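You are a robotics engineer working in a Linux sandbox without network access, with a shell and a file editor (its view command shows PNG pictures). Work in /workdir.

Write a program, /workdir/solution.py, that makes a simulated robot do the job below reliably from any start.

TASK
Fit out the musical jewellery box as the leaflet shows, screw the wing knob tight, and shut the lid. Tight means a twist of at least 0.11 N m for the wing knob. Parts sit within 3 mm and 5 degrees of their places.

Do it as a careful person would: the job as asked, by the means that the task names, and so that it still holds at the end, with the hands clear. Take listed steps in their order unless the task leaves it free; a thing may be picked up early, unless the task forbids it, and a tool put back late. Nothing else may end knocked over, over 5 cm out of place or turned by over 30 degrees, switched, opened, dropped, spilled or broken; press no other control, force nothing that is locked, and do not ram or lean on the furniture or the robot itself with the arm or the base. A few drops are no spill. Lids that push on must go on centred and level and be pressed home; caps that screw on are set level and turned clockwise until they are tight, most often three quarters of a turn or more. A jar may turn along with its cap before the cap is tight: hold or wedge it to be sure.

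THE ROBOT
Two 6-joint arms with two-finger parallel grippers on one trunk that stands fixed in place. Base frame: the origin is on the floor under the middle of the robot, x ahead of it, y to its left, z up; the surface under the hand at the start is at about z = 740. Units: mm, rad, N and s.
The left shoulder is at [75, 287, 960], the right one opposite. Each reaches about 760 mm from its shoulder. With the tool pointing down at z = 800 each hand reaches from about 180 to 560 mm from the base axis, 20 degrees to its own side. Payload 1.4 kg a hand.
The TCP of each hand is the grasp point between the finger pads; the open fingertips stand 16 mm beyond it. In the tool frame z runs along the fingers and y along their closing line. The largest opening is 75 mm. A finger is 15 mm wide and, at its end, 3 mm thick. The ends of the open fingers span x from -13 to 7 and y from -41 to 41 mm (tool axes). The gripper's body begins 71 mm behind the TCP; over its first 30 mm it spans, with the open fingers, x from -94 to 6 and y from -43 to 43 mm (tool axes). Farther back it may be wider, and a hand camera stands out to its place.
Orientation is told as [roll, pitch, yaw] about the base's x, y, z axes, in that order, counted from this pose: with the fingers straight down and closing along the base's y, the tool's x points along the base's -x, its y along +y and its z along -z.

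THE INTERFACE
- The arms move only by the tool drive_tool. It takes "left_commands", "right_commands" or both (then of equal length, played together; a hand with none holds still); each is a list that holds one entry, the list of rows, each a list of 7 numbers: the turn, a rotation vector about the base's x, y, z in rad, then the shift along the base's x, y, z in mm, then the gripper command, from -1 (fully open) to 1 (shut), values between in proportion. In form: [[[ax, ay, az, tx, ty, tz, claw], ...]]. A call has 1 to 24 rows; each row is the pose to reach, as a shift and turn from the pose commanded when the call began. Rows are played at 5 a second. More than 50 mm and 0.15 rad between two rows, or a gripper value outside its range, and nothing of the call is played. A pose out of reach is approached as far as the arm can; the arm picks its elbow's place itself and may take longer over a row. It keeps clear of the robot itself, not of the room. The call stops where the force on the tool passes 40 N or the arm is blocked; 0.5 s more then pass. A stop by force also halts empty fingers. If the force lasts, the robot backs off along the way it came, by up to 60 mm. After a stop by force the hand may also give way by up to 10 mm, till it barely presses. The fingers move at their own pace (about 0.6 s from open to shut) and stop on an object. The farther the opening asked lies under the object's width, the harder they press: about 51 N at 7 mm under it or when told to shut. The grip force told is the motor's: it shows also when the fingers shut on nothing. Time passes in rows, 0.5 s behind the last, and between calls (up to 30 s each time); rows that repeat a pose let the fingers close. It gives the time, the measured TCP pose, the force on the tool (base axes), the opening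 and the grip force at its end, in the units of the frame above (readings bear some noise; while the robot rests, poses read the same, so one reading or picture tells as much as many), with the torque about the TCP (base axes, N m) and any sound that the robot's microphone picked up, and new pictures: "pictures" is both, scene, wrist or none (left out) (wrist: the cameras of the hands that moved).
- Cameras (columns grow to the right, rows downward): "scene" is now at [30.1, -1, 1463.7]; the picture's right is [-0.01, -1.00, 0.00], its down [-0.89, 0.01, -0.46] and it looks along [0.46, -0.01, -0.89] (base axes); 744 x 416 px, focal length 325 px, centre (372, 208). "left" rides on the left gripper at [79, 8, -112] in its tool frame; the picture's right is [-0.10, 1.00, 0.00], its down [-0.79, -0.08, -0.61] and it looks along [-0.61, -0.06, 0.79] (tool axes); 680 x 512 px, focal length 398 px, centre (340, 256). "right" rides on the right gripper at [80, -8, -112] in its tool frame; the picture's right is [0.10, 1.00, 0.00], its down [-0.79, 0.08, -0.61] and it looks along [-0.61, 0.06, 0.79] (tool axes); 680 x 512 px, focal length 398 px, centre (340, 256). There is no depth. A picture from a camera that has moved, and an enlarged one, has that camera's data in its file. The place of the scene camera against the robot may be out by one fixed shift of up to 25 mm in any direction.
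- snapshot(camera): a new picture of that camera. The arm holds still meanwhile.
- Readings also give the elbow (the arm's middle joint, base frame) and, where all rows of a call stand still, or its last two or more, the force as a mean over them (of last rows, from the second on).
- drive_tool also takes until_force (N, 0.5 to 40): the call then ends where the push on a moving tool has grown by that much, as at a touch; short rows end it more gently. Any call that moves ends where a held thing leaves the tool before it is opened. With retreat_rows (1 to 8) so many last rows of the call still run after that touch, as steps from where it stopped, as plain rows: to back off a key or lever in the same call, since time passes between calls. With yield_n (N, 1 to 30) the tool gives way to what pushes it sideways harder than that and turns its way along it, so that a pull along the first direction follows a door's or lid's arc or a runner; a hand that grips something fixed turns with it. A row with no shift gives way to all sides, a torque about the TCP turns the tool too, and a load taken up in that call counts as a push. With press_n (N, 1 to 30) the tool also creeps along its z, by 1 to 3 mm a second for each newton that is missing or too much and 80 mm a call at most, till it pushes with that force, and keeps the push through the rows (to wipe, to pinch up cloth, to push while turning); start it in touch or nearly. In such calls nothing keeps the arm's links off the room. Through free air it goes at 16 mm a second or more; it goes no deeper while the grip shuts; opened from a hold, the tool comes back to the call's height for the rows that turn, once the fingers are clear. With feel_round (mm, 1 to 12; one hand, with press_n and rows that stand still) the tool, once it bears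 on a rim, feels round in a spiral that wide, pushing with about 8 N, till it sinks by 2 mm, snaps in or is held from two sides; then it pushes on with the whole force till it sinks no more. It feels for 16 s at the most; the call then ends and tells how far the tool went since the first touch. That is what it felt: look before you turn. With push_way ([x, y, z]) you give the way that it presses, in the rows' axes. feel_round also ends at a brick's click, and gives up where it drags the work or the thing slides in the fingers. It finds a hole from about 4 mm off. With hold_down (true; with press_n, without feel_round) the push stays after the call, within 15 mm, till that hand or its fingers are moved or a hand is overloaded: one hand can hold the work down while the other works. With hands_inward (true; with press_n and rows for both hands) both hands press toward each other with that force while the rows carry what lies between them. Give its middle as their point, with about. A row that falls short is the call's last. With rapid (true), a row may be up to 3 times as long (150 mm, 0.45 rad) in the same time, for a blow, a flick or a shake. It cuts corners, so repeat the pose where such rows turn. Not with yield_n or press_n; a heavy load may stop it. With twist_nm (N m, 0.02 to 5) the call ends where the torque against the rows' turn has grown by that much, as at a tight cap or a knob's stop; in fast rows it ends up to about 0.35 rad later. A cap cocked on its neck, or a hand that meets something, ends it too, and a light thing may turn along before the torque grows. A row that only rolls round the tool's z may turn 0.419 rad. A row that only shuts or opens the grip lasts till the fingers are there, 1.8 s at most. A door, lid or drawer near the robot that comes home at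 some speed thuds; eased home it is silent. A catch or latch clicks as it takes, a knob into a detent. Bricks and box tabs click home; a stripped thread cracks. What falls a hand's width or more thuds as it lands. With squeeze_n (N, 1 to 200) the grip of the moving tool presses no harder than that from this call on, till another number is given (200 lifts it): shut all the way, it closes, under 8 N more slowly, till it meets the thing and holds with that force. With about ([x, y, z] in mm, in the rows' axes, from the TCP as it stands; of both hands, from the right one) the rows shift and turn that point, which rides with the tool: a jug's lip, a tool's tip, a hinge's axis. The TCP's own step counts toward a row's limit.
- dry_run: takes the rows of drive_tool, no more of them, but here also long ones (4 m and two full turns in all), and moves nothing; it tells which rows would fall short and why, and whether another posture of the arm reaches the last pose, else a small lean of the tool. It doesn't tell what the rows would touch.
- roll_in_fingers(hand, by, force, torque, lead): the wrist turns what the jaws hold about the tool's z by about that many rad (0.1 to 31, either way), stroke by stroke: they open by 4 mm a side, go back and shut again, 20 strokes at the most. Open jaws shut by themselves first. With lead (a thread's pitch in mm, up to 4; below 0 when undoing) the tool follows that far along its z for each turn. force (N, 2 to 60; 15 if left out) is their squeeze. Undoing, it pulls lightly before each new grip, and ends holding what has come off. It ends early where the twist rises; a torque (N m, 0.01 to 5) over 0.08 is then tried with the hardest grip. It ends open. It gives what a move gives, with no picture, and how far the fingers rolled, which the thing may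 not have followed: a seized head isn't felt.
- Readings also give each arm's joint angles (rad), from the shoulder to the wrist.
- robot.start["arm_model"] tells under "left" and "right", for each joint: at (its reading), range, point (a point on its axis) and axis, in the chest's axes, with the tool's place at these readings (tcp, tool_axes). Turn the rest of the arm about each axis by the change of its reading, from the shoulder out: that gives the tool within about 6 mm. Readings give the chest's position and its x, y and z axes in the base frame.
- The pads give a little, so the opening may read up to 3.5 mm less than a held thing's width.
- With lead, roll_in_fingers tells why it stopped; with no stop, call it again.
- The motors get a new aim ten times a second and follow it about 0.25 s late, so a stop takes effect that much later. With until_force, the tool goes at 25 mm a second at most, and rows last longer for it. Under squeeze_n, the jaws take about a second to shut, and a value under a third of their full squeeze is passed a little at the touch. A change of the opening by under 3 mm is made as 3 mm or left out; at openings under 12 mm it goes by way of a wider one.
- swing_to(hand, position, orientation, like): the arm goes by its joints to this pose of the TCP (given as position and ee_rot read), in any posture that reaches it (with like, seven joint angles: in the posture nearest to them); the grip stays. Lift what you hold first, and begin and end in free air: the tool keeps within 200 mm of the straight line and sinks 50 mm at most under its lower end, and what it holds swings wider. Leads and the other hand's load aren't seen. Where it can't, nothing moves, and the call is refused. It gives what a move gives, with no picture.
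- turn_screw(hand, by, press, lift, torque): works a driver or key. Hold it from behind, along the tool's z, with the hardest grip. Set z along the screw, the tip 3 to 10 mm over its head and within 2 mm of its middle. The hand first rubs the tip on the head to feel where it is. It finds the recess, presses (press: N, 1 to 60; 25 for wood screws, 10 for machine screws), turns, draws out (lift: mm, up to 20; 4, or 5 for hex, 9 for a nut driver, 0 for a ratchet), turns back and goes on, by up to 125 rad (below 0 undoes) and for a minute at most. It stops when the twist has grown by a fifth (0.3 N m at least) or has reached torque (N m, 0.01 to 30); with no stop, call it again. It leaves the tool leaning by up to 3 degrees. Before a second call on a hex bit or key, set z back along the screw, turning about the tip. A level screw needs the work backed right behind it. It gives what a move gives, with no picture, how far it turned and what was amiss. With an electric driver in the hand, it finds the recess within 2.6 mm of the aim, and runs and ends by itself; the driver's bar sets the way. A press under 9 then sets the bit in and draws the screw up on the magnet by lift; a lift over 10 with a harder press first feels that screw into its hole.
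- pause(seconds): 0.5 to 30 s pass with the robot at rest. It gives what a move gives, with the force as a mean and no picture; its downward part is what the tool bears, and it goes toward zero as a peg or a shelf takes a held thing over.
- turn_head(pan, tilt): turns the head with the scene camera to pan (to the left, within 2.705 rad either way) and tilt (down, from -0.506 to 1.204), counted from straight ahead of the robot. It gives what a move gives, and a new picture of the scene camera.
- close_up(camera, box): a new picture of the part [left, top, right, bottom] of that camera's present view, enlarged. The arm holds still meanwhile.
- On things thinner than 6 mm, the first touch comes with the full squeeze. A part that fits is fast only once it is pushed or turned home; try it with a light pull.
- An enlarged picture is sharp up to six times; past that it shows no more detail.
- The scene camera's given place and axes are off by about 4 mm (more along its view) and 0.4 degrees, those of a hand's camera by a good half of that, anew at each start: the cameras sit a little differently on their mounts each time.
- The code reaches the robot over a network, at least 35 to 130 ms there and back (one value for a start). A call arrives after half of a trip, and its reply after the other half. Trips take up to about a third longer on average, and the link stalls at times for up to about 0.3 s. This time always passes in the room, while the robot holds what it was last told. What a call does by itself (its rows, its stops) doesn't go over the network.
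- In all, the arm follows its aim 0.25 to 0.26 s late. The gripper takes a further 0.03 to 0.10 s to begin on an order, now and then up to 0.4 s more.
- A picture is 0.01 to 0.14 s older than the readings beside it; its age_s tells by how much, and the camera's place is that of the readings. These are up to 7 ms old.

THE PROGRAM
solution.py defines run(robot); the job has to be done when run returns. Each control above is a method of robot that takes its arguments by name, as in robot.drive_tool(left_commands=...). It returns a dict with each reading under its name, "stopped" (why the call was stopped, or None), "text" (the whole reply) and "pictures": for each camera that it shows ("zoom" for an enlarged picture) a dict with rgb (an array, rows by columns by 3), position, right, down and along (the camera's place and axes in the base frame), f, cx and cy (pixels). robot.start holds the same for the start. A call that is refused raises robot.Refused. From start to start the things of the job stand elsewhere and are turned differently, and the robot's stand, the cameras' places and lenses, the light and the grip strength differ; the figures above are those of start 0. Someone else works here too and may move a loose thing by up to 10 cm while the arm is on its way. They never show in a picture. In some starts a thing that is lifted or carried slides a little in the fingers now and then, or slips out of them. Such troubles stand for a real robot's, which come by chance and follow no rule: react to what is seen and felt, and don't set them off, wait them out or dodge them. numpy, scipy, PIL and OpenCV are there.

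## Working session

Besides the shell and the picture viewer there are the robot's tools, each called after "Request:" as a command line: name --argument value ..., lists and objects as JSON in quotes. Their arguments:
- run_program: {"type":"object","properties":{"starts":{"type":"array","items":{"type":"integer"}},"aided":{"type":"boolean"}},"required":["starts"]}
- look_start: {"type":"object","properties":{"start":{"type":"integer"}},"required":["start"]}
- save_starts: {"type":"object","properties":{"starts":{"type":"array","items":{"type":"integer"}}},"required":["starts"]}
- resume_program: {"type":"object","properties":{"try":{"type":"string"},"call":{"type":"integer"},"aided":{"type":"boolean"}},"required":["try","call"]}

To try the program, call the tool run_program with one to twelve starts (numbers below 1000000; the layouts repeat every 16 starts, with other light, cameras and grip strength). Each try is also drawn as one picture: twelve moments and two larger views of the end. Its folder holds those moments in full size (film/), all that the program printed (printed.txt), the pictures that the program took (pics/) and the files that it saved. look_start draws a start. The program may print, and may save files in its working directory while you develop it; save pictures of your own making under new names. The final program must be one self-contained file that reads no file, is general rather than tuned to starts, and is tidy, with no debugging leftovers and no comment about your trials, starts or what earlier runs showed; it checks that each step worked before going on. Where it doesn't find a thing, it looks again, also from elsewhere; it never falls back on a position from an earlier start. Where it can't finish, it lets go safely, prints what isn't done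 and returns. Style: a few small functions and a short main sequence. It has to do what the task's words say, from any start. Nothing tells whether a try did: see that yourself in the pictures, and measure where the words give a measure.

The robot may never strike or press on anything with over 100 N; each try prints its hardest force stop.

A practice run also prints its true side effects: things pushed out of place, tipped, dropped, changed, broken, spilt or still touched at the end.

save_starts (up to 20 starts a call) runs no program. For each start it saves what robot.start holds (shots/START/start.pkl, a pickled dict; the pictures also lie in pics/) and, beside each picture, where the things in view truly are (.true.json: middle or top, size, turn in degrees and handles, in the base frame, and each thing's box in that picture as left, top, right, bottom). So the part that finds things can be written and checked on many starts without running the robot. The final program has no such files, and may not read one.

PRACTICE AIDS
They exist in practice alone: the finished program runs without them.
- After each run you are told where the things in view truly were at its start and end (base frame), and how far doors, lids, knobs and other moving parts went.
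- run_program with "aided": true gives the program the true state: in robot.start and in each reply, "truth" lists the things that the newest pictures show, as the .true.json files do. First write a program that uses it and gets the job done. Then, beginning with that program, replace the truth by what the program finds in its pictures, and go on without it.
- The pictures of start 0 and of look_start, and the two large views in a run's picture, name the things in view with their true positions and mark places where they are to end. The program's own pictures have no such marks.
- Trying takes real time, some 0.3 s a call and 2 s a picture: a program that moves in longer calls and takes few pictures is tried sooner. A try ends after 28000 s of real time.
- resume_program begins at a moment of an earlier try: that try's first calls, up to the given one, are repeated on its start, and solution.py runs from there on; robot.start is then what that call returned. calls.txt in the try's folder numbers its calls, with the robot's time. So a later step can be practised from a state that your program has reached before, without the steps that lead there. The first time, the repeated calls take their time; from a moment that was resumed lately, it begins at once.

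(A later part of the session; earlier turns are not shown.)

```bash
cd /workdir && cat > /tmp/t.py <<'EOF'
import numpy as np
from itertools import product
from scipy.spatial.distance import cdist
SPOTS=np.array(list(product(np.linspace(-4,4,33),repeat=2))); play=np.array((2.2,0.65))
H=np.exp(-cdist(SPOTS/play,SPOTS/play)**3)
def likeliest(misses,wide):
    odds=(1+((SPOTS/(wide,1))**2).sum(1))**-2
    for spot,hint in misses: odds=odds*(1-0.8*np.exp(-cdist([spot/play],SPOTS/play)**3)[0])*(1+0.6*np.tanh((SPOTS-spot)@hint))
    return SPOTS[(H@odds).argmax()].copy()
def trial(rng,mode,sx,wide,hx):
    x0=rng.normal(0,sx); y0={e:rng.normal(0,0.8) for e in(1,-1)}; M={1:[],-1:[]}; last=1; A={e:np.zeros(2) for e in(1,-1)}; along=0
    for n in range(1,31):
        x={'old':(A[1][0]+A[-1][0])/2,'last':A[last][0],'sum':A[1][0]+A[-1][0],'int':along}[mode]+rng.normal(0,0.7)
        y={e:A[e][1]+rng.normal(0,0.55) for e in A}
        bad=[e for e in A if (x-x0)*e>2.0] or [e for e in A if abs(y[e]-y0[e])>0.75 and (x0-x)*e<3]
        if not bad: return n
        last=e=bad[rng.integers(len(bad))]; along=np.clip(along-e*hx,-4,4)
        M[e].append((np.array([x,y[e]])+rng.normal(0,0.3,2),np.array([-e*hx,rng.normal(0,0.15)]))); A[e]=likeliest(M[e],wide)
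    return 31
for mode,wide,hx in (('old',1,.4),('last',1,.4),('last',1.6,.4),('sum',1.6,.4),('sum',1.6,1),('sum',1,.4),('sum',1,1),('int',1.6,.4),('int',1.6,.7)):
    o=[]
    for sx in (0.8,2.2):
        rng=np.random.default_rng(1); r=np.array([trial(rng,mode,sx,wide,hx) for _ in range(300)]); o.append('%.1f >16: %.2f'%(r.mean(),(r>16).mean()))
    print(mode,wide,hx,*o,sep=' | ')
EOF
python3 /tmp/t.py; python3 - <<'EOF'
import glob,re,collections
c=collections.defaultdict(list)
for f in glob.glob('/workdir/runs/050*/notes.txt'):
    step=None;n=0
    for l in open(f):
        w=l.split()
        if len(w)>2 and w[2]=='STEP':
            if step: c[step].append(n)
            step=' '.join(w[5:]); n=0
        elif len(w)>2 and w[2]=='aims': n+=1
for k,v in c.items(): print(k,sorted(v))
EOF
```

```text
old | 1 | 0.4 | 4.0 >16: 0.04 | 7.7 >16: 0.13
last | 1 | 0.4 | 4.6 >16: 0.07 | 6.6 >16: 0.09
last | 1.6 | 0.4 | 5.4 >16: 0.09 | 6.4 >16: 0.09
sum | 1.6 | 0.4 | 5.1 >16: 0.07 | 6.0 >16: 0.07
sum | 1.6 | 1 | 4.9 >16: 0.08 | 6.4 >16: 0.09
sum | 1 | 0.4 | 4.4 >16: 0.05 | 7.2 >16: 0.11
sum | 1 | 1 | 4.5 >16: 0.05 | 7.1 >16: 0.09
int | 1.6 | 0.4 | 4.4 >16: 0.05 | 6.0 >16: 0.06
int | 1.6 | 0.7 | 4.8 >16: 0.05 | 6.1 >16: 0.08
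long divider [1, 1, 1, 1, 2, 2, 2, 2, 3, 3]
short divider [1, 1, 1, 1, 1, 1, 1, 1, 1, 1, 1, 2, 2, 2, 2, 3, 3, 49]
movement [1, 1, 1, 1, 1, 1, 1, 4, 5]
cover [1, 1, 1, 1, 1, 1, 1, 2]
the wing knob [0, 0, 0, 0, 0, 0, 0, 0]
ring roll [1, 1, 1, 1, 1, 1, 1, 1, 1, 1, 1, 1, 1, 1, 1, 1, 1, 9, 11]
earring pad [1, 1, 1, 1, 3]
pillow [1, 1, 1, 1, 1, 1, 1, 1, 1, 5]
lid [0, 0, 0, 0]
```

```bash
cd /workdir; wc -l src/*.py; cat build.sh; ls dev runs | tail -70
```

```text
    73 src/a_geom.py
    99 src/b_shape.py
   195 src/c_fit.py
    77 src/d_models.py
    62 src/e_arm.py
   111 src/e_kit.py
   237 src/f_hand.py
   169 src/g_find.py
   126 src/g_stray.py
    75 src/h_plan.py
   242 src/i_bench.py
   549 src/j_moves.py
    92 src/k_knob.py
   267 src/l_lid.py
    82 src/m_main.py
  2456 total
#!/bin/bash
cd /workdir; cat src/*.py dev/link.py "$@" > solution.py; python3 -c "import ast;ast.parse(open('/workdir/solution.py').read())"
039_start31
040_start20
041_start27
042_start36
042_start38
042_start43
042_start47
043_start43
044_start43
045_start52
045_start54
045_start59
045_start63
046_start64
046_start65
046_start67
046_start69
046_start72
046_start77
047_start80
047_start81
047_start85
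047_start88
047_start93
048_start54
048_start93
049_start108
049_start110
049_start111
049_start114
049_start118
049_start119
050_start128
050_start129
050_start131
050_start132
050_start133
050_start136
050_start137
050_start138
050_start139
050_start141
051_start0
052_start20
052_start4
053_start0
053_start1
053_start10
053_start11
053_start2
053_start20
053_start3
053_start4
053_start5
053_start6
053_start7
053_start9
054_start0
054_start1
054_start12
054_start13
054_start2
054_start3
054_start36
054_start4
054_start5
054_start52
054_start7
054_start9
tmp
```

```bash
cd /workdir; cat src/j_moves.py
```

```text
# ---------------------------------------------------------------- choosing how to move a thing

@dataclass
class Hold:
    """A way for a hand to hold a thing at a place."""
    cost: float
    hand: Hand
    grasp: np.ndarray  # the tool's pose on the thing
    width: float
    place: np.ndarray = None
    gap: float = 0  # how far the fingers can open there
    rise: float = 0  # how far over the place the thing has to be let go
    askew: np.ndarray = None  # the tool's pose on the thing before that turns in between the closing fingers


def grasps(pinches, leans, shifts):
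    """The poses of the tool for these pinches, each with the width between the pads."""
    return [(T @ move(shift, 0, -6 * abs(np.sin(lean))) @ turn('y', lean) @ turn('z', flip) @ move(z=-TIP), width)
            for (T, width), shift, lean, flip in product(pinches, shifts, np.radians(leans), (0, np.pi))]


def bite(shape, place, grasp, width, skew):
    """How far from the end of a thing the outer fingertip takes it, with the tool turned by skew."""
    along = np.cross((place @ grasp)[:3, 1], (0, 0, 1)) @ place[:3, :3]
    reach = (shape.corners - apply(grasp, (0, 0, TIP))) @ along
    return min(reach.max(), -reach.min()) - width / 2 * np.tan(abs(skew))


def holds(bench, thing, place, choice, spares, margin, drop=0, skew=0):
    """The ways to hold the thing at a place, or up to drop over it, with the fingers opened by one of the spares.

    skew turns the tool about the vertical. Ways like those that have failed cost more."""
    for hand, (grasp, width) in product(bench.hands, choice):
        T = nudge(place @ grasp @ move(z=TIP), np.array([0, 0, 0, 0, 0, skew])) @ move(z=-TIP)
        cost = effort(hand, T) if tilt(T) < 75 * DEG else np.inf
        if skew and cost < np.inf:
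            depth = bite(thing.kind.shape, place, grasp, width, skew)
            cost += 4 * abs(skew) + (12 / depth) ** 2 if depth > 2.5 else np.inf
        itself = [] if hand.load else [(thing.kind.shape, raised(place, LIFT))]
        if cost < np.inf and clearance(raised(place @ grasp, LIFT), width + 3, itself) > 0.5:
            obstacles = bench.obstacles(hand, thing)
            cost += 6 * max(0, 2.3 - nearness(raised(place @ grasp, LIFT), width + 8, itself))
            cost += sum(3 / (1 + norm(between(T, M) * (0.01, 0.01, 0.01, 4, 4, 4)) ** 2) for h, M in thing.failures if h is hand)
            for rise, spare in product(np.arange(drop + 1), spares):
                gap = min(width + spare, 75)
                if (all(clearance(raised(T, rise), opening, obstacles) > margin for opening in (gap, width, (gap + width) / 2))
                        and clearance(raised(T, LIFT), gap, itself) > 1 and clearance(raised(T, LIFT), gap, obstacles[:2]) > 3):
                    yield Hold(cost + (rise / 10) ** 2 + 4 / spare, hand, grasp, width, place, gap, rise, inv(place) @ T)
                    break


def meeting(giver, taker):
    """The cost and the pose of a thing in the air that passes from one hold to the other."""
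    if clearance(raised(taker.grasp, 2 * TABLE), taker.width + 16,
                 [(gripper(round(giver.width + 10)), raised(giver.grasp, 2 * TABLE))]) < 3.5:
        return np.inf, None
    left, right = (hold.grasp[:3, 2] for hold in sorted((giver, taker), key=lambda hold: hold.hand.side))
    level = np.eye(4)
    level[:3, :3] = Rotation.align_vectors([(0, 0, -1), (0, 1, 0)], [left + right, right - left])[0].as_matrix()
    poses = [flat(340, 0, yaw, TABLE + 160) @ turn('y', pitch) @ turn('x', lean) @ level
             for yaw, pitch, lean in product((0, -0.4, 0.4), (0, -0.4), (0, -0.3, 0.3))]
    costs = [sum(effort(hold.hand, T @ hold.grasp, (0,)) for hold in (giver, taker)) / 8 for T in poses]
    return min(costs), poses[np.argmin(costs)]


def cheapest(picks, puts, toll):
    """The cost of the best way from one of the picks to one of the puts, and that way: pick, meeting and put.

    toll is the cost of a change of hands."""
    best = np.inf, None
    for pick, put in sorted(product(picks, puts), key=lambda pair: pair[0].cost + pair[1].cost):
        cost = pick.cost + put.cost
        if pick.hand is put.hand and pick.grasp is put.grasp and cost < best[0]:
            best = cost, (pick, None, put)
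        elif pick.hand is not put.hand and cost + toll < best[0] and -0.85 < pick.grasp[:3, 2] @ put.grasp[:3, 2] < 0.3:
            awkward, T = meeting(pick, put)
            best = min(best, (cost + toll + awkward, (pick, T, put)), key=lambda item: item[0])
    return best


def seatings(bench, thing, seat, choice, margin):
    """The ways to hold a thing at its seat, from which it can be given its twist."""
    kind, puts = thing.kind, []
    for yaw in np.linspace(0, 2 * np.pi, 12 if kind.twist else 1 + kind.twofold, endpoint=False):
        for put in holds(bench, thing, bench.box.pose @ seat @ turn('z', yaw), choice, (16, 7), margin, kind.drop):
            twisted = [put.hand.solve(put.place @ turn('z', -kind.twist * share) @ put.grasp) for share in (0.5, 1)]
            sight = apply(put.place @ put.grasp, put.hand.mount[:3, 3]) - put.place[:3, 3]
            if min(map(leeway, twisted)) > 0.04:
                unseen = (norm(sight[:2]) / sight[2]) ** 2 if kind.twist else 9 * (kind is RING_ROLL and put.width < 30)
                puts.append(replace(put, cost=3 * put.cost + unseen))
    return sorted(puts, key=lambda put: put.cost)


def stopovers(bench, thing, choice, puts, limit):
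    """The ways to set a thing down on the table, from where it gets to one of the puts at a cost under limit."""
    kind = thing.kind
    easy = [put for hand in bench.hands for put in islice((put for put in puts if put.hand is hand), 4)]
    for (x, y), yaw in product(bench.spots(thing, 7 if kind.twist else 5), np.radians(range(0, 360, 30))):
        picks = holds(bench, thing, flat(x, y, yaw), [(put.grasp, put.width) for put in easy], (20,), 3)
        onward = cheapest(picks, easy, kind.tolls[1])[0] + 2 + 15 * kind.plank
        for stop in holds(bench, thing, flat(x, y, yaw), choice if onward < limit else [], (16, 8), 2, 4 * bool(bench.holding(thing))):
            yield replace(stop, cost=stop.cost / 2 + onward)


def way_for(bench, thing, seat):
    """The next move that brings the thing to its seat: straight there, or to a handier spot on the table first.

    Where there is none, it is a pick without a put."""
    kind, hand, best, anyhow = thing.kind, bench.holding(thing), (np.inf, None), []
    plain = grasps(kind.pinches, range(-50, 51, 10), [0])
    fine, finest = (grasps(kind.pinches + kind.odd_pinches + kind.stray_pinches * thing.fallen,
                           range(-180, 180, 10) if thing.fallen else range(-70, 71, 5), {*np.linspace(-kind.play, kind.play, count)})
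                    for count in (3, 7))
    for choice, skews, spares in ((plain, [0], (32, 20, 13, 8)), (fine, [0], (32, 20, 13, 8)),
                                  (finest, (-0.5, -0.3, -0.15, 0.15, 0.3, 0.5), (24, 14))):
        picks = [Hold(0, hand, inv(hand.held), hand.width)] if hand else [
            pick for skew in skews for pick in holds(bench, thing, thing.pose, choice, spares, 0.8 if thing.fallen and thing.holder else 2.5, skew=skew)]
        taken, anyhow = list({id(pick.grasp): (pick.grasp, pick.width) for pick in picks}.values()), anyhow + picks
        puts = seatings(bench, thing, seat, choice + taken * bool(hand), -1 if hand and choice is fine else 0.5) if picks else []
        best = min(best, cheapest(picks, puts, kind.tolls[1]), key=lambda item: item[0])
        if puts and best[0] > puts[0].cost + 5 + 2 * bool(hand) + 15 * kind.plank:
            stops = stopovers(bench, thing, taken + plain * bool(kind.twist or thing.fallen), puts, best[0] - 1)
            best = min(best, cheapest(picks, list(stops), kind.tolls[0]), key=lambda item: item[0])
        note('way', kind.name, best[0], best[1] and [(h.hand.side, h.place is not None and round(tilt(h.place @ h.grasp) / DEG), h.width, h.gap, int(h.rise)) for h in best[1][::2]])
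        if best[0] < 16 + 8 * bool(kind.twist or thing.fallen) or hand and choice is fine:
            break
    if not anyhow:
        thing.mislay()
        raise Trouble(f'no hand can take the {kind.name}')
    return best[1] or (min(anyhow, key=lambda pick: pick.cost), None, None)


# ---------------------------------------------------------------- moving things

SPOTS = np.array(list(product(np.linspace(-4, 4, 33), repeat=2)))  # where an opening may lie, beside where it is seen


def feel_table(hand, T):
    """Where the tool at T comes near the table, touches that with the open fingers to mend the hand's height; true if so."""
    corners = np.vstack(fingers(hand.gap))
    tip = move(*corners[apply(T, corners)[:, 2].argmin()])
    over = (T @ tip)[2, 3] - TABLE
    if over < 6:
        hand.shift[2] -= np.clip(hand.peck(raised(T @ tip, -over), tip, 8) + 1.5, -8, 8)
        hand.dip(-11, tip)
    return over < 6


def take(bench, thing, hold):
    """Picks a thing up."""
    hand = hold.hand
    hand.grip(hold.gap)
    bench.reach(hand, thing.pose @ hold.askew)
    for height, seen, reach in ((50, thing.holder or thing, 25), (10, thing, 5)):
        hand.glide(raised(thing.pose @ hold.askew, height))
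        bench.sight(hand, seen, reach)
    if feel_table(hand, thing.pose @ hold.askew):
        bench.sight(hand, thing, 4)
    T = thing.pose @ hold.askew
    hand.glide(T, 5)
    if hand.settle(T, 2.4 if thing.kind.squeeze == SOFT else 1.2) > 8:
        raise Trouble(f'the fingers do not get down to the {thing.kind.name}')
    if thing.kind.twist and hold.width < 6:
        shut_round_wings(hand, 4)
    hand.seize(thing, hold)
    thing.holder, thing.presses, thing.refusals = None, 0, ()
    hand.glide(raised(hand.pose, 12), 4)
    hand.glide(raised(T, LIFT))
    hand.check_load(hand.look())


def shut_round_wings(hand, step):
    """Nearly shuts the fingers round the knob's wings, backing off by that step while they meet its foot; gives the way there."""
    ray = (0, 0, TIP) - hand.mount[:3, 3]
    for _ in range(4):
        hand.grip(7)
        if hand.gap < 9:
            break
        hand.grip(20)
        hand.glide(hand.pose @ move(*-step * ray / norm(ray)), 2)
    note('wings', _)
    return ray / norm(ray)


def pass_over(bench, pick, meet, put):
    """Passes the load from one hand to the other."""
    giver, taker, thing = pick.hand, put.hand, pick.hand.load
    bench.park(taker)
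    bench.go(giver, meet @ inv(giver.held))
    giver.check_load(giver.look())
    pose = giver.pose @ giver.held
    shape = joined((giver.form, move()), (Shape(fingers(giver.gap + 1, FINGER[:3]), 50), inv(giver.held)), step=1.5)
    taker.grip(min(put.width + 16, 75))
    bench.go(taker, pose @ put.grasp @ move(z=-70))
    for back, reach in ((45, 15), (18, 4)):
        taker.glide(pose @ put.grasp @ move(z=-back), 6)
        T, support = locate(taker.anchored(taker.look()), shape, pose, reach * np.array([0.6, 0.6, 0.6, 0.002, 0.002, 0.002]), reach)
        note('pass', support, between(pose, T))
        pose = T
        if support < 0.22:
            raise Trouble(f'the {thing.kind.name} is not to be seen in the {giver.side} hand')
    taker.glide(pose @ put.grasp, 3)
    taker.settle(pose @ put.grasp, 1)
    if thing.kind.twist and put.width < 6:
        ray = shut_round_wings(taker, 6)
        taker.glide(taker.pose @ move(*15 * ray), 2)  # up against the foot, whose distance the camera can't tell
        put = replace(put, grasp=raised(put.grasp, -2))
    taker.seize(thing, replace(put, askew=put.grasp))
    giver.load = None
    giver.grip(min(pick.width + 12, 75))
    giver.glide(giver.pose @ move(z=-50), 6)
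    bench.park(giver)
    taker.check_load(taker.look())


def let_go(hand, gap):
    """Opens the fingers and draws them up; fingers that are hemmed in give way and come up a little first."""
    hand.slacken()
    hand.load = None
    for _ in range(4):
        hand.grip(gap)
        if hand.gap > gap - 4:
            break
        note('hemmed', hand.gap, gap)
        hand.grip(hand.gap - 5)
        hand.glide(raised(hand.pose, 7), 3)
    hand.glide(raised(hand.pose, 10), 4)
    hand.rise(40)


def set_down(bench, hold):
    """Sets the load down on the table."""
    hand, thing = hold.hand, hold.hand.load
    bench.reach(hand, hold.place @ inv(hand.held))
    hand.check_load(hand.look())
    hand.glide(raised(hold.place @ inv(hand.held), 14), 6)
    hand.peck(hold.place, hand.held, 8)
    T = hand.pose @ hand.held
    thing.pose, thing.fallen = flat(*T[:2, 3], heading(T)), thing.kind.plank
    let_go(hand, hold.gap)


def likeliest(misses, play):
    """The spot, beside where an opening with that play is seen, that is most worth a try after these misses.

    Each miss is a spot, with a hint of the way from there to the opening."""
    def hits(spots):
        return np.exp(-cdist(np.divide(spots, play), SPOTS / play) ** 3)

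    odds = (1 + (SPOTS ** 2).sum(1)) ** -2
    for spot, hint in misses:
        odds *= (1 - 0.8 * hits([spot])[0]) * (1 + 0.6 * np.tanh((SPOTS - spot) @ hint))
    return np.r_[SPOTS[(hits(SPOTS) @ odds).argmax()], 0]


def landing(hand, rim, x, aim):
    """Where the point x of the load's foot has come to rest, against its place on the rim, and its drift on the way to its aim."""
    point = hand.held @ move(x)
    spot, arc = (inv(rim @ move(x)) @ hand.pose @ point)[:3, 3], levers(hand.side, hand.q, point)[1, :3] @ rim[:3, :3]
    return spot, spot - aim - arc / arc[2] * (spot - aim)[2]


def enter(bench, hand, seat):
    """Pecks with the load at its opening till it is in; each miss shows which end has caught, how far aside and how high."""
    kind = hand.load.kind
    reach, play = kind.shape.high[0], (2.2, 0.65) if kind.plank else (1.1, 1.1)
    misses, mends = {end: [] for end in BOTH}, {end: np.zeros(3) for end in BOTH}
    for _ in range(16):
        bench.sight(hand, bench.box, 4)
        rim = raised(bench.box.pose @ seat, kind.entry)
        aims = {end: likeliest(misses[end], play) + mends[end] for end in BOTH}
        slope = (aims[1] - aims[-1]) / (2 * reach)
        note('aims', aims[1], aims[-1])
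        height = hand.peck(rim @ move(*(aims[1] + aims[-1]) / 2) @ turn('z', slope[1]) @ turn('y', -slope[2]), hand.held, 7)
        x, y, _ = hand.reading('torque') @ rim[:3, :3]
        if height + 0.5 * hand.reading('contact_force')[2] + 25 * np.hypot(x, y) < -2.8:
            return
        bench.sight(hand, bench.box, 4)
        for end in [1 if y < 0 else -1] if kind.plank else BOTH:
            spot, drift = landing(hand, raised(bench.box.pose @ seat, kind.entry), end * reach, aims[end])
            note('miss', end, spot, drift)
            misses[end].append((spot[:2], np.clip((3 * y, -3 * x), -1, 1) * (0.4 if kind.plank else 1)))
            mends[end] = np.r_[(0.4 * mends[end] - 0.6 * drift)[:2], np.clip(spot[2], -5, 5) * kind.plank]
        hand.dip(height - 10, hand.held)
    raise Trouble(f'the {kind.name} does not go in')


def find_stud(hand, rim, ray, misses):
    """Pecks with the knob, first beside the hole to learn its height along the camera's ray; true once it sinks onto the stud."""
    error = hand.peck(move(*4 * hand.pose[:2, 1]) @ rim, hand.held, 7)
    if abs(error) > 6:
        return False
    hand.held = hand.grasped = move(*ray * error / -(hand.pose[2, :3] @ ray)) @ hand.held
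    mend = np.zeros(3)
    for _ in range(6):
        aim = likeliest(misses, (1.1, 1.1)) + mend
        if hand.peck(rim @ move(*aim), hand.held) < -1.1:
            return True
        spot, drift = landing(hand, rim, 0, aim)
        misses.append((spot[:2], (0, 0)))
        mend = 0.5 * (mend - drift)
    return False


def thread_on(bench, hand, seat, misses):
    """Finds the stud with the knob and turns that as far as the arm allows; true if it has stayed on, else it is turned free."""
    def turning(angles):
        return list(takewhile(lambda q: leeway(q) > 0.04, (hand.solve(axis @ turn('z', a) @ inv(hand.held)) for a in np.radians(angles))))

    bench.sight(hand, bench.box, 4)
    rim, ray = raised(bench.box.pose @ seat, WING_KNOB.entry), hand.held[:3, 3] - hand.mount[:3, 3]
    found = find_stud(hand, rim, ray, misses)
    spy(bench, hand, 'in' if found else 'out')
    axis = flat(*(hand.pose @ hand.held)[:2, 3], heading(rim), rim[2, 3] - 2.5) if found else hand.pose @ hand.held
    path, free = turning(range(0, -181, -5)) * found, turning(range(0, 31, 5))
    if path:
        hand.follow(path, 2.5)
        bench.sight(hand, bench.box, 6)
        off = between(bench.box.pose @ seat, hand.pose @ hand.held)
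        note('thread', 5 * len(path) - 5, off, hand.reading('contact_force'))
        spy(bench, hand, 'turned')
        if norm(np.cross(off[:3], hand.pose[:3, :3] @ ray)) < 3 * norm(ray):
            return True
    hand.follow(path[::-1] + free or [hand.q])
    hand.glide(raised(hand.pose, 11), 4)
    return False


def push_down(bench, hand, seat, rise):
    """Takes the load, which is in its opening, down to that height over its seat, pushing if it sticks; false if it has caught."""
    for press in (0, 3):
        hand.glide(raised(bench.box.pose @ seat @ inv(hand.held), rise - 1), 3, press)
        note('down', press, between(bench.box.pose @ seat, hand.pose @ hand.held), hand.reading('torque'))
        if (hand.pose @ hand.held - bench.box.pose @ seat)[2, 3] < max(rise + 2.5, hand.load.kind.drop):
            break
    hand.slacken()
    bench.sight(hand, bench.box, 4)
    off = between(bench.box.pose @ seat, hand.pose @ hand.held)
    note('release', off)
    return off[2] < rise + 7 and norm(off[3:]) < 8 * DEG


def seat_in(bench, thing, seat, hand, grasp):
    """Takes note that a thing is at its seat, and of where to look at it from; a divider's tilt shows only from the side."""
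    thing.holder, thing.slot, thing.pose, thing.fallen = bench.box, seat, bench.box.pose @ seat, False
    T = raised(thing.pose @ grasp, 65 if thing.kind.plank else 50)
    poses = [T @ turn('z', roll) @ move(30) for roll in (1.1, -1.1, 0.7, -0.7)] if thing.kind.plank else [T]
    thing.lookout = hand, inv(bench.box.pose) @ min(poses, key=lambda T: effort(hand, T, [0]))




def bring_in(bench, hold):
    """Lowers the load into the box and lets it go there."""
    hand, thing, kind = hold.hand, hold.hand.load, hold.hand.load.kind
    seat, high, misses = inv(bench.box.pose) @ hold.place, max(kind.entry + 24, 46), []
    free = kind is RING_ROLL and not bench.seated(kind, move(-BAY, seat[1, 3]))
    outward = np.sign(round(seat[0, 3] + BAY)) * free  # an outer roll goes in free and then hugs its wall

    def tool(height):
        return raised(bench.box.pose @ seat @ inv(hand.held), height)

    bench.reach(hand, tool(0))
    hand.glide(tool(high))
    bench.sight(hand, bench.box, 15)
    hand.glide(tool(high - 8), 5)
    for _ in range(3):
        hand.glide(tool(kind.entry + 11), 5)
        if kind.twist and thread_on(bench, hand, seat, misses):
            seat = flat(*seat[:2, 3], heading(inv(bench.box.pose) @ hand.pose @ hand.held), seat[2, 3])
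            break
        if not kind.twist:
            enter(bench, hand, move(-2.5 * outward) @ seat)
            if push_down(bench, hand, move(2 * outward) @ seat, hold.rise):
                break
    else:
        raise Trouble(f'the {kind.name} does not go in')
    seat_in(bench, thing, seat, hand, inv(hand.held))
    let_go(hand, hold.gap)


def touching(bench, thing, points, cant):
    """The hand and the tool's poses that best take shut fingertips through these points by a thing; None if there is no way.

    cant is the angle by which the tips lead."""
    ahead, ways = np.subtract(points[1], points[0]), []
    canted = nudge(move(), np.r_[0, 0, 0, cant * np.cross(ahead, (0, 0, 1)) / norm(ahead)])
    for hand, lean in product(bench.hands, np.radians(range(-20, 51, 10))):
        for extra, yaw in ((0, heading(bench.box.pose) + np.pi / 2), (2, bearing(hand, thing.pose))):
            tool = canted @ flat(0, 0, yaw, 6 * abs(np.sin(lean))) @ turn('y', -lean) @ DOWN @ move(z=-TIP)
            poses = [move(*point) @ tool for point in points]
            ways.append((max(effort(hand, T) for T in poses) + extra, hand, poses))
    return next(((hand, poses) for cost, hand, poses in sorted(ways, key=lambda way: way[0]) if cost < np.inf and all(
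        clearance(raised(T, 3), 0, bench.obstacles(hand, thing if k else None)) > 0.3 for k, T in enumerate(poses))), None)


def rub(bench, thing, points, press=0, cant=0):
    """Brings shut fingertips down by a thing and takes them through these points, pressing down with so many N; true if done."""
    way, anchor = touching(bench, thing, points, cant), thing.holder or thing
    if way is None:
        return False
    hand, poses = way[0], inv(anchor.pose) @ way[1]
    hand.grip(60)
    bench.reach(hand, anchor.pose @ poses[0])
    hand.glide(raised(anchor.pose @ poses[0], 45))
    bench.sight(hand, anchor, 20)
    first, *others = anchor.pose @ poses
    hand.grip(0, SOFT)
    hand.glide(raised(first, 12 if press else 30))
    hand.settle(first, 1, over=(8, 35))
    hand.glide(raised(first, -0.75 * press), 3)
    hand.glide(hand.pose, 3, press)
    note('touch', apply(hand.pose, (0, 0, TIP)) - apply(first, (0, 0, TIP)), hand.reading('contact_force'))
    for T in others:
        hand.glide(T, 2, press)
    note('rubbed', apply(hand.pose, (0, 0, TIP)) - apply(T, (0, 0, TIP)), hand.reading('contact_force'))
    hand.slacken()
    hand.glide(raised(hand.pose, 15), 4)
    hand.rise(30)
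    hand.grip(60)
    return True


def press_home(bench, thing, found):
    """Presses a part that sits askew down at its highest spot, working it to and fro toward its seat."""
    shape = thing.kind.shape
    sides = [-1] if thing.kind is PLATE else BOTH  # the cover would tip under a push at its back
    spot = max(((*shape.high[:2] * 0.6 * signs, shape.high[2]) for signs in product(BOTH, sides)), key=lambda spot: apply(found, spot)[2])
    top, home = apply(found, spot), apply(thing.pose, spot)
    way = np.r_[(home - top)[:2], 0] / norm((home - top)[:2])
    note('pressed', top - home)
    thing.presses += 1
    rub(bench, thing, [top, home + 3 * way, home - way], press=4)


def shove(bench, thing, place):
    """Pushes a roll that stands in its bay sideways to a place, low down; true if the fingertips get in behind it."""
    off = (inv(place) @ thing.pose)[0, 3]
    thing.presses += 1
    return any(rub(bench, thing, apply(place, [(off + np.sign(off) * room, 0, 5), (np.sign(off) * 11, 0, 5)]), cant=0.18)
               for room in (18, 15.5))


def excess(thing, found):
    """By how many mm a part that is found in that pose stands higher over its seat than it may."""
    corners = thing.kind.shape.corners
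    return (apply(found, corners) - apply(thing.pose, corners))[:, 2].max() - thing.kind.proud * (1 + 0.15 * thing.presses)


def adopt(bench, thing):
    """Works a thing that has fallen nearly into a free seat home without lifting it; false if it lies too far off for that."""
    kind, found = thing.kind, thing.pose
    choice = grasps(kind.pinches, range(-50, 51, 10), [0])
    for seat in (seat for other, seat in SEATS if other is kind and not bench.seated(kind, seat)):
        for put in seatings(bench, thing, seat, choice, 0.5):
            off = between(move(), inv(put.place) @ found)
            aside = kind is RING_ROLL and off[2] < 4 and 2.5 < abs(off[0]) < 46
            if norm(off[int(aside):2]) > 6 or off[2] > 15 or norm(off[3:5]) > 22 * DEG or abs(off[5]) > 16 * DEG:
                continue
            if aside and (thing.presses > 3 or not shove(bench, thing, put.place)):
                break
            seat_in(bench, thing, seat @ turn('z', heading(inv(bench.box.pose @ seat) @ put.place)), put.hand, put.grasp)
            note('adopt', off, aside)
            if not aside and excess(thing, found) < 0:
                thing.lookout = None
            elif not aside and (thing.presses > 2 or kind in (WORKS, WING_KNOB)):
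                thing.pose, thing.slot, thing.fallen = found, inv(bench.box.pose) @ found, True
                return False
            elif not aside:
                press_home(bench, thing, found)
            return True
    return False




def secure(bench, thing):
    """Sees whether a part sits well in the box and presses it home if not; false if it has to be looked for anew."""
    kind = thing.kind
    while thing.lookout:
        hand, T = thing.lookout[0], bench.box.pose @ thing.lookout[1]
        if norm(between(hand.pose, T) * (1, 1, 1, 80, 80, 80)) > 25:
            bench.park(bench.other(hand))
            bench.go(hand, T)
        found, support = bench.inspect(hand, thing)
        seen, over = support > (0.52 if kind.squeeze == SOFT else 0.35), excess(thing, found)
        note('proud', over + kind.proud)
        tell(bench, thing)
        if seen and over < 0:
            thing.lookout = None
        elif seen and over < 11 and thing.presses < 3 and kind not in (WORKS, WING_KNOB):
            press_home(bench, thing, found)
        else:
            thing.lose(thing.pose)
            return False
    return True


def put_aside(bench, hand):
    """Sets the load on the table, upright if it can be, else however it sits in the fingers."""
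    thing, ways = hand.load, []
    corners = np.vstack([apply(hand.held, thing.kind.shape.corners), gripper(round(hand.gap)).corners])
    for (x, y), yaw, (extra, tool) in product(bench.spots(thing, 8), np.radians(range(0, 360, 30)),
                                              ((0, inv(hand.held)), (30, turn('y', -0.2) @ DOWN))):
        T = flat(x, y, yaw) @ tool
        T = move(*(x, y) - (T @ hand.held)[:2, 3], TABLE + 1 - apply(T, corners)[:, 2].min()) @ T
        ways.append((extra + effort(hand, T) + 100 * (clearance(T, 75, bench.obstacles(hand)) < 3), T))
    if not ways:
        raise Trouble(f'there is no room for the {thing.kind.name}')
    T = min(ways, key=lambda way: way[0])[1]
    bench.reach(hand, T)
    hand.glide(raised(T, 14))
    hand.peck(raised(T @ hand.held, -1), hand.held, 8)
    thing.lose(hand.pose @ hand.held)
    let_go(hand, min(hand.width + 20, 75))


def move_on(bench, thing, seat):
    """Makes the next move that brings a thing to its seat."""
    pick, meet, put = way_for(bench, thing, seat)
    hold, failures = put if pick.hand.load else pick, thing.failures
    thing.failures += ((hold.hand, hold.place @ hold.askew),) if hold else ()  # till the move is through
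    if not pick.hand.load:
        take(bench, thing, pick)
    elif put is None:
        put_aside(bench, pick.hand)
    elif meet is not None:
        pass_over(bench, pick, meet, put)
        if thing.kind.tolls[1] == np.inf:
            set_down(bench, put)
    elif put.place[2, 3] < TABLE + 2:
        set_down(bench, put)
    else:
        bring_in(bench, put)
    thing.failures = failures


def fit(bench, kind, seat):
    """Brings a thing of this kind to its seat in the box."""
    for _ in range(20):
        thing = bench.seated(kind, seat) or bench.fetchable(kind)
        if thing in bench.contents():
            if secure(bench, thing):
                return thing
        elif thing.holder is not bench.box or not adopt(bench, thing):
            move_on(bench, thing, seat)
    raise Trouble(f'the {kind.name} does not get to its seat')
```

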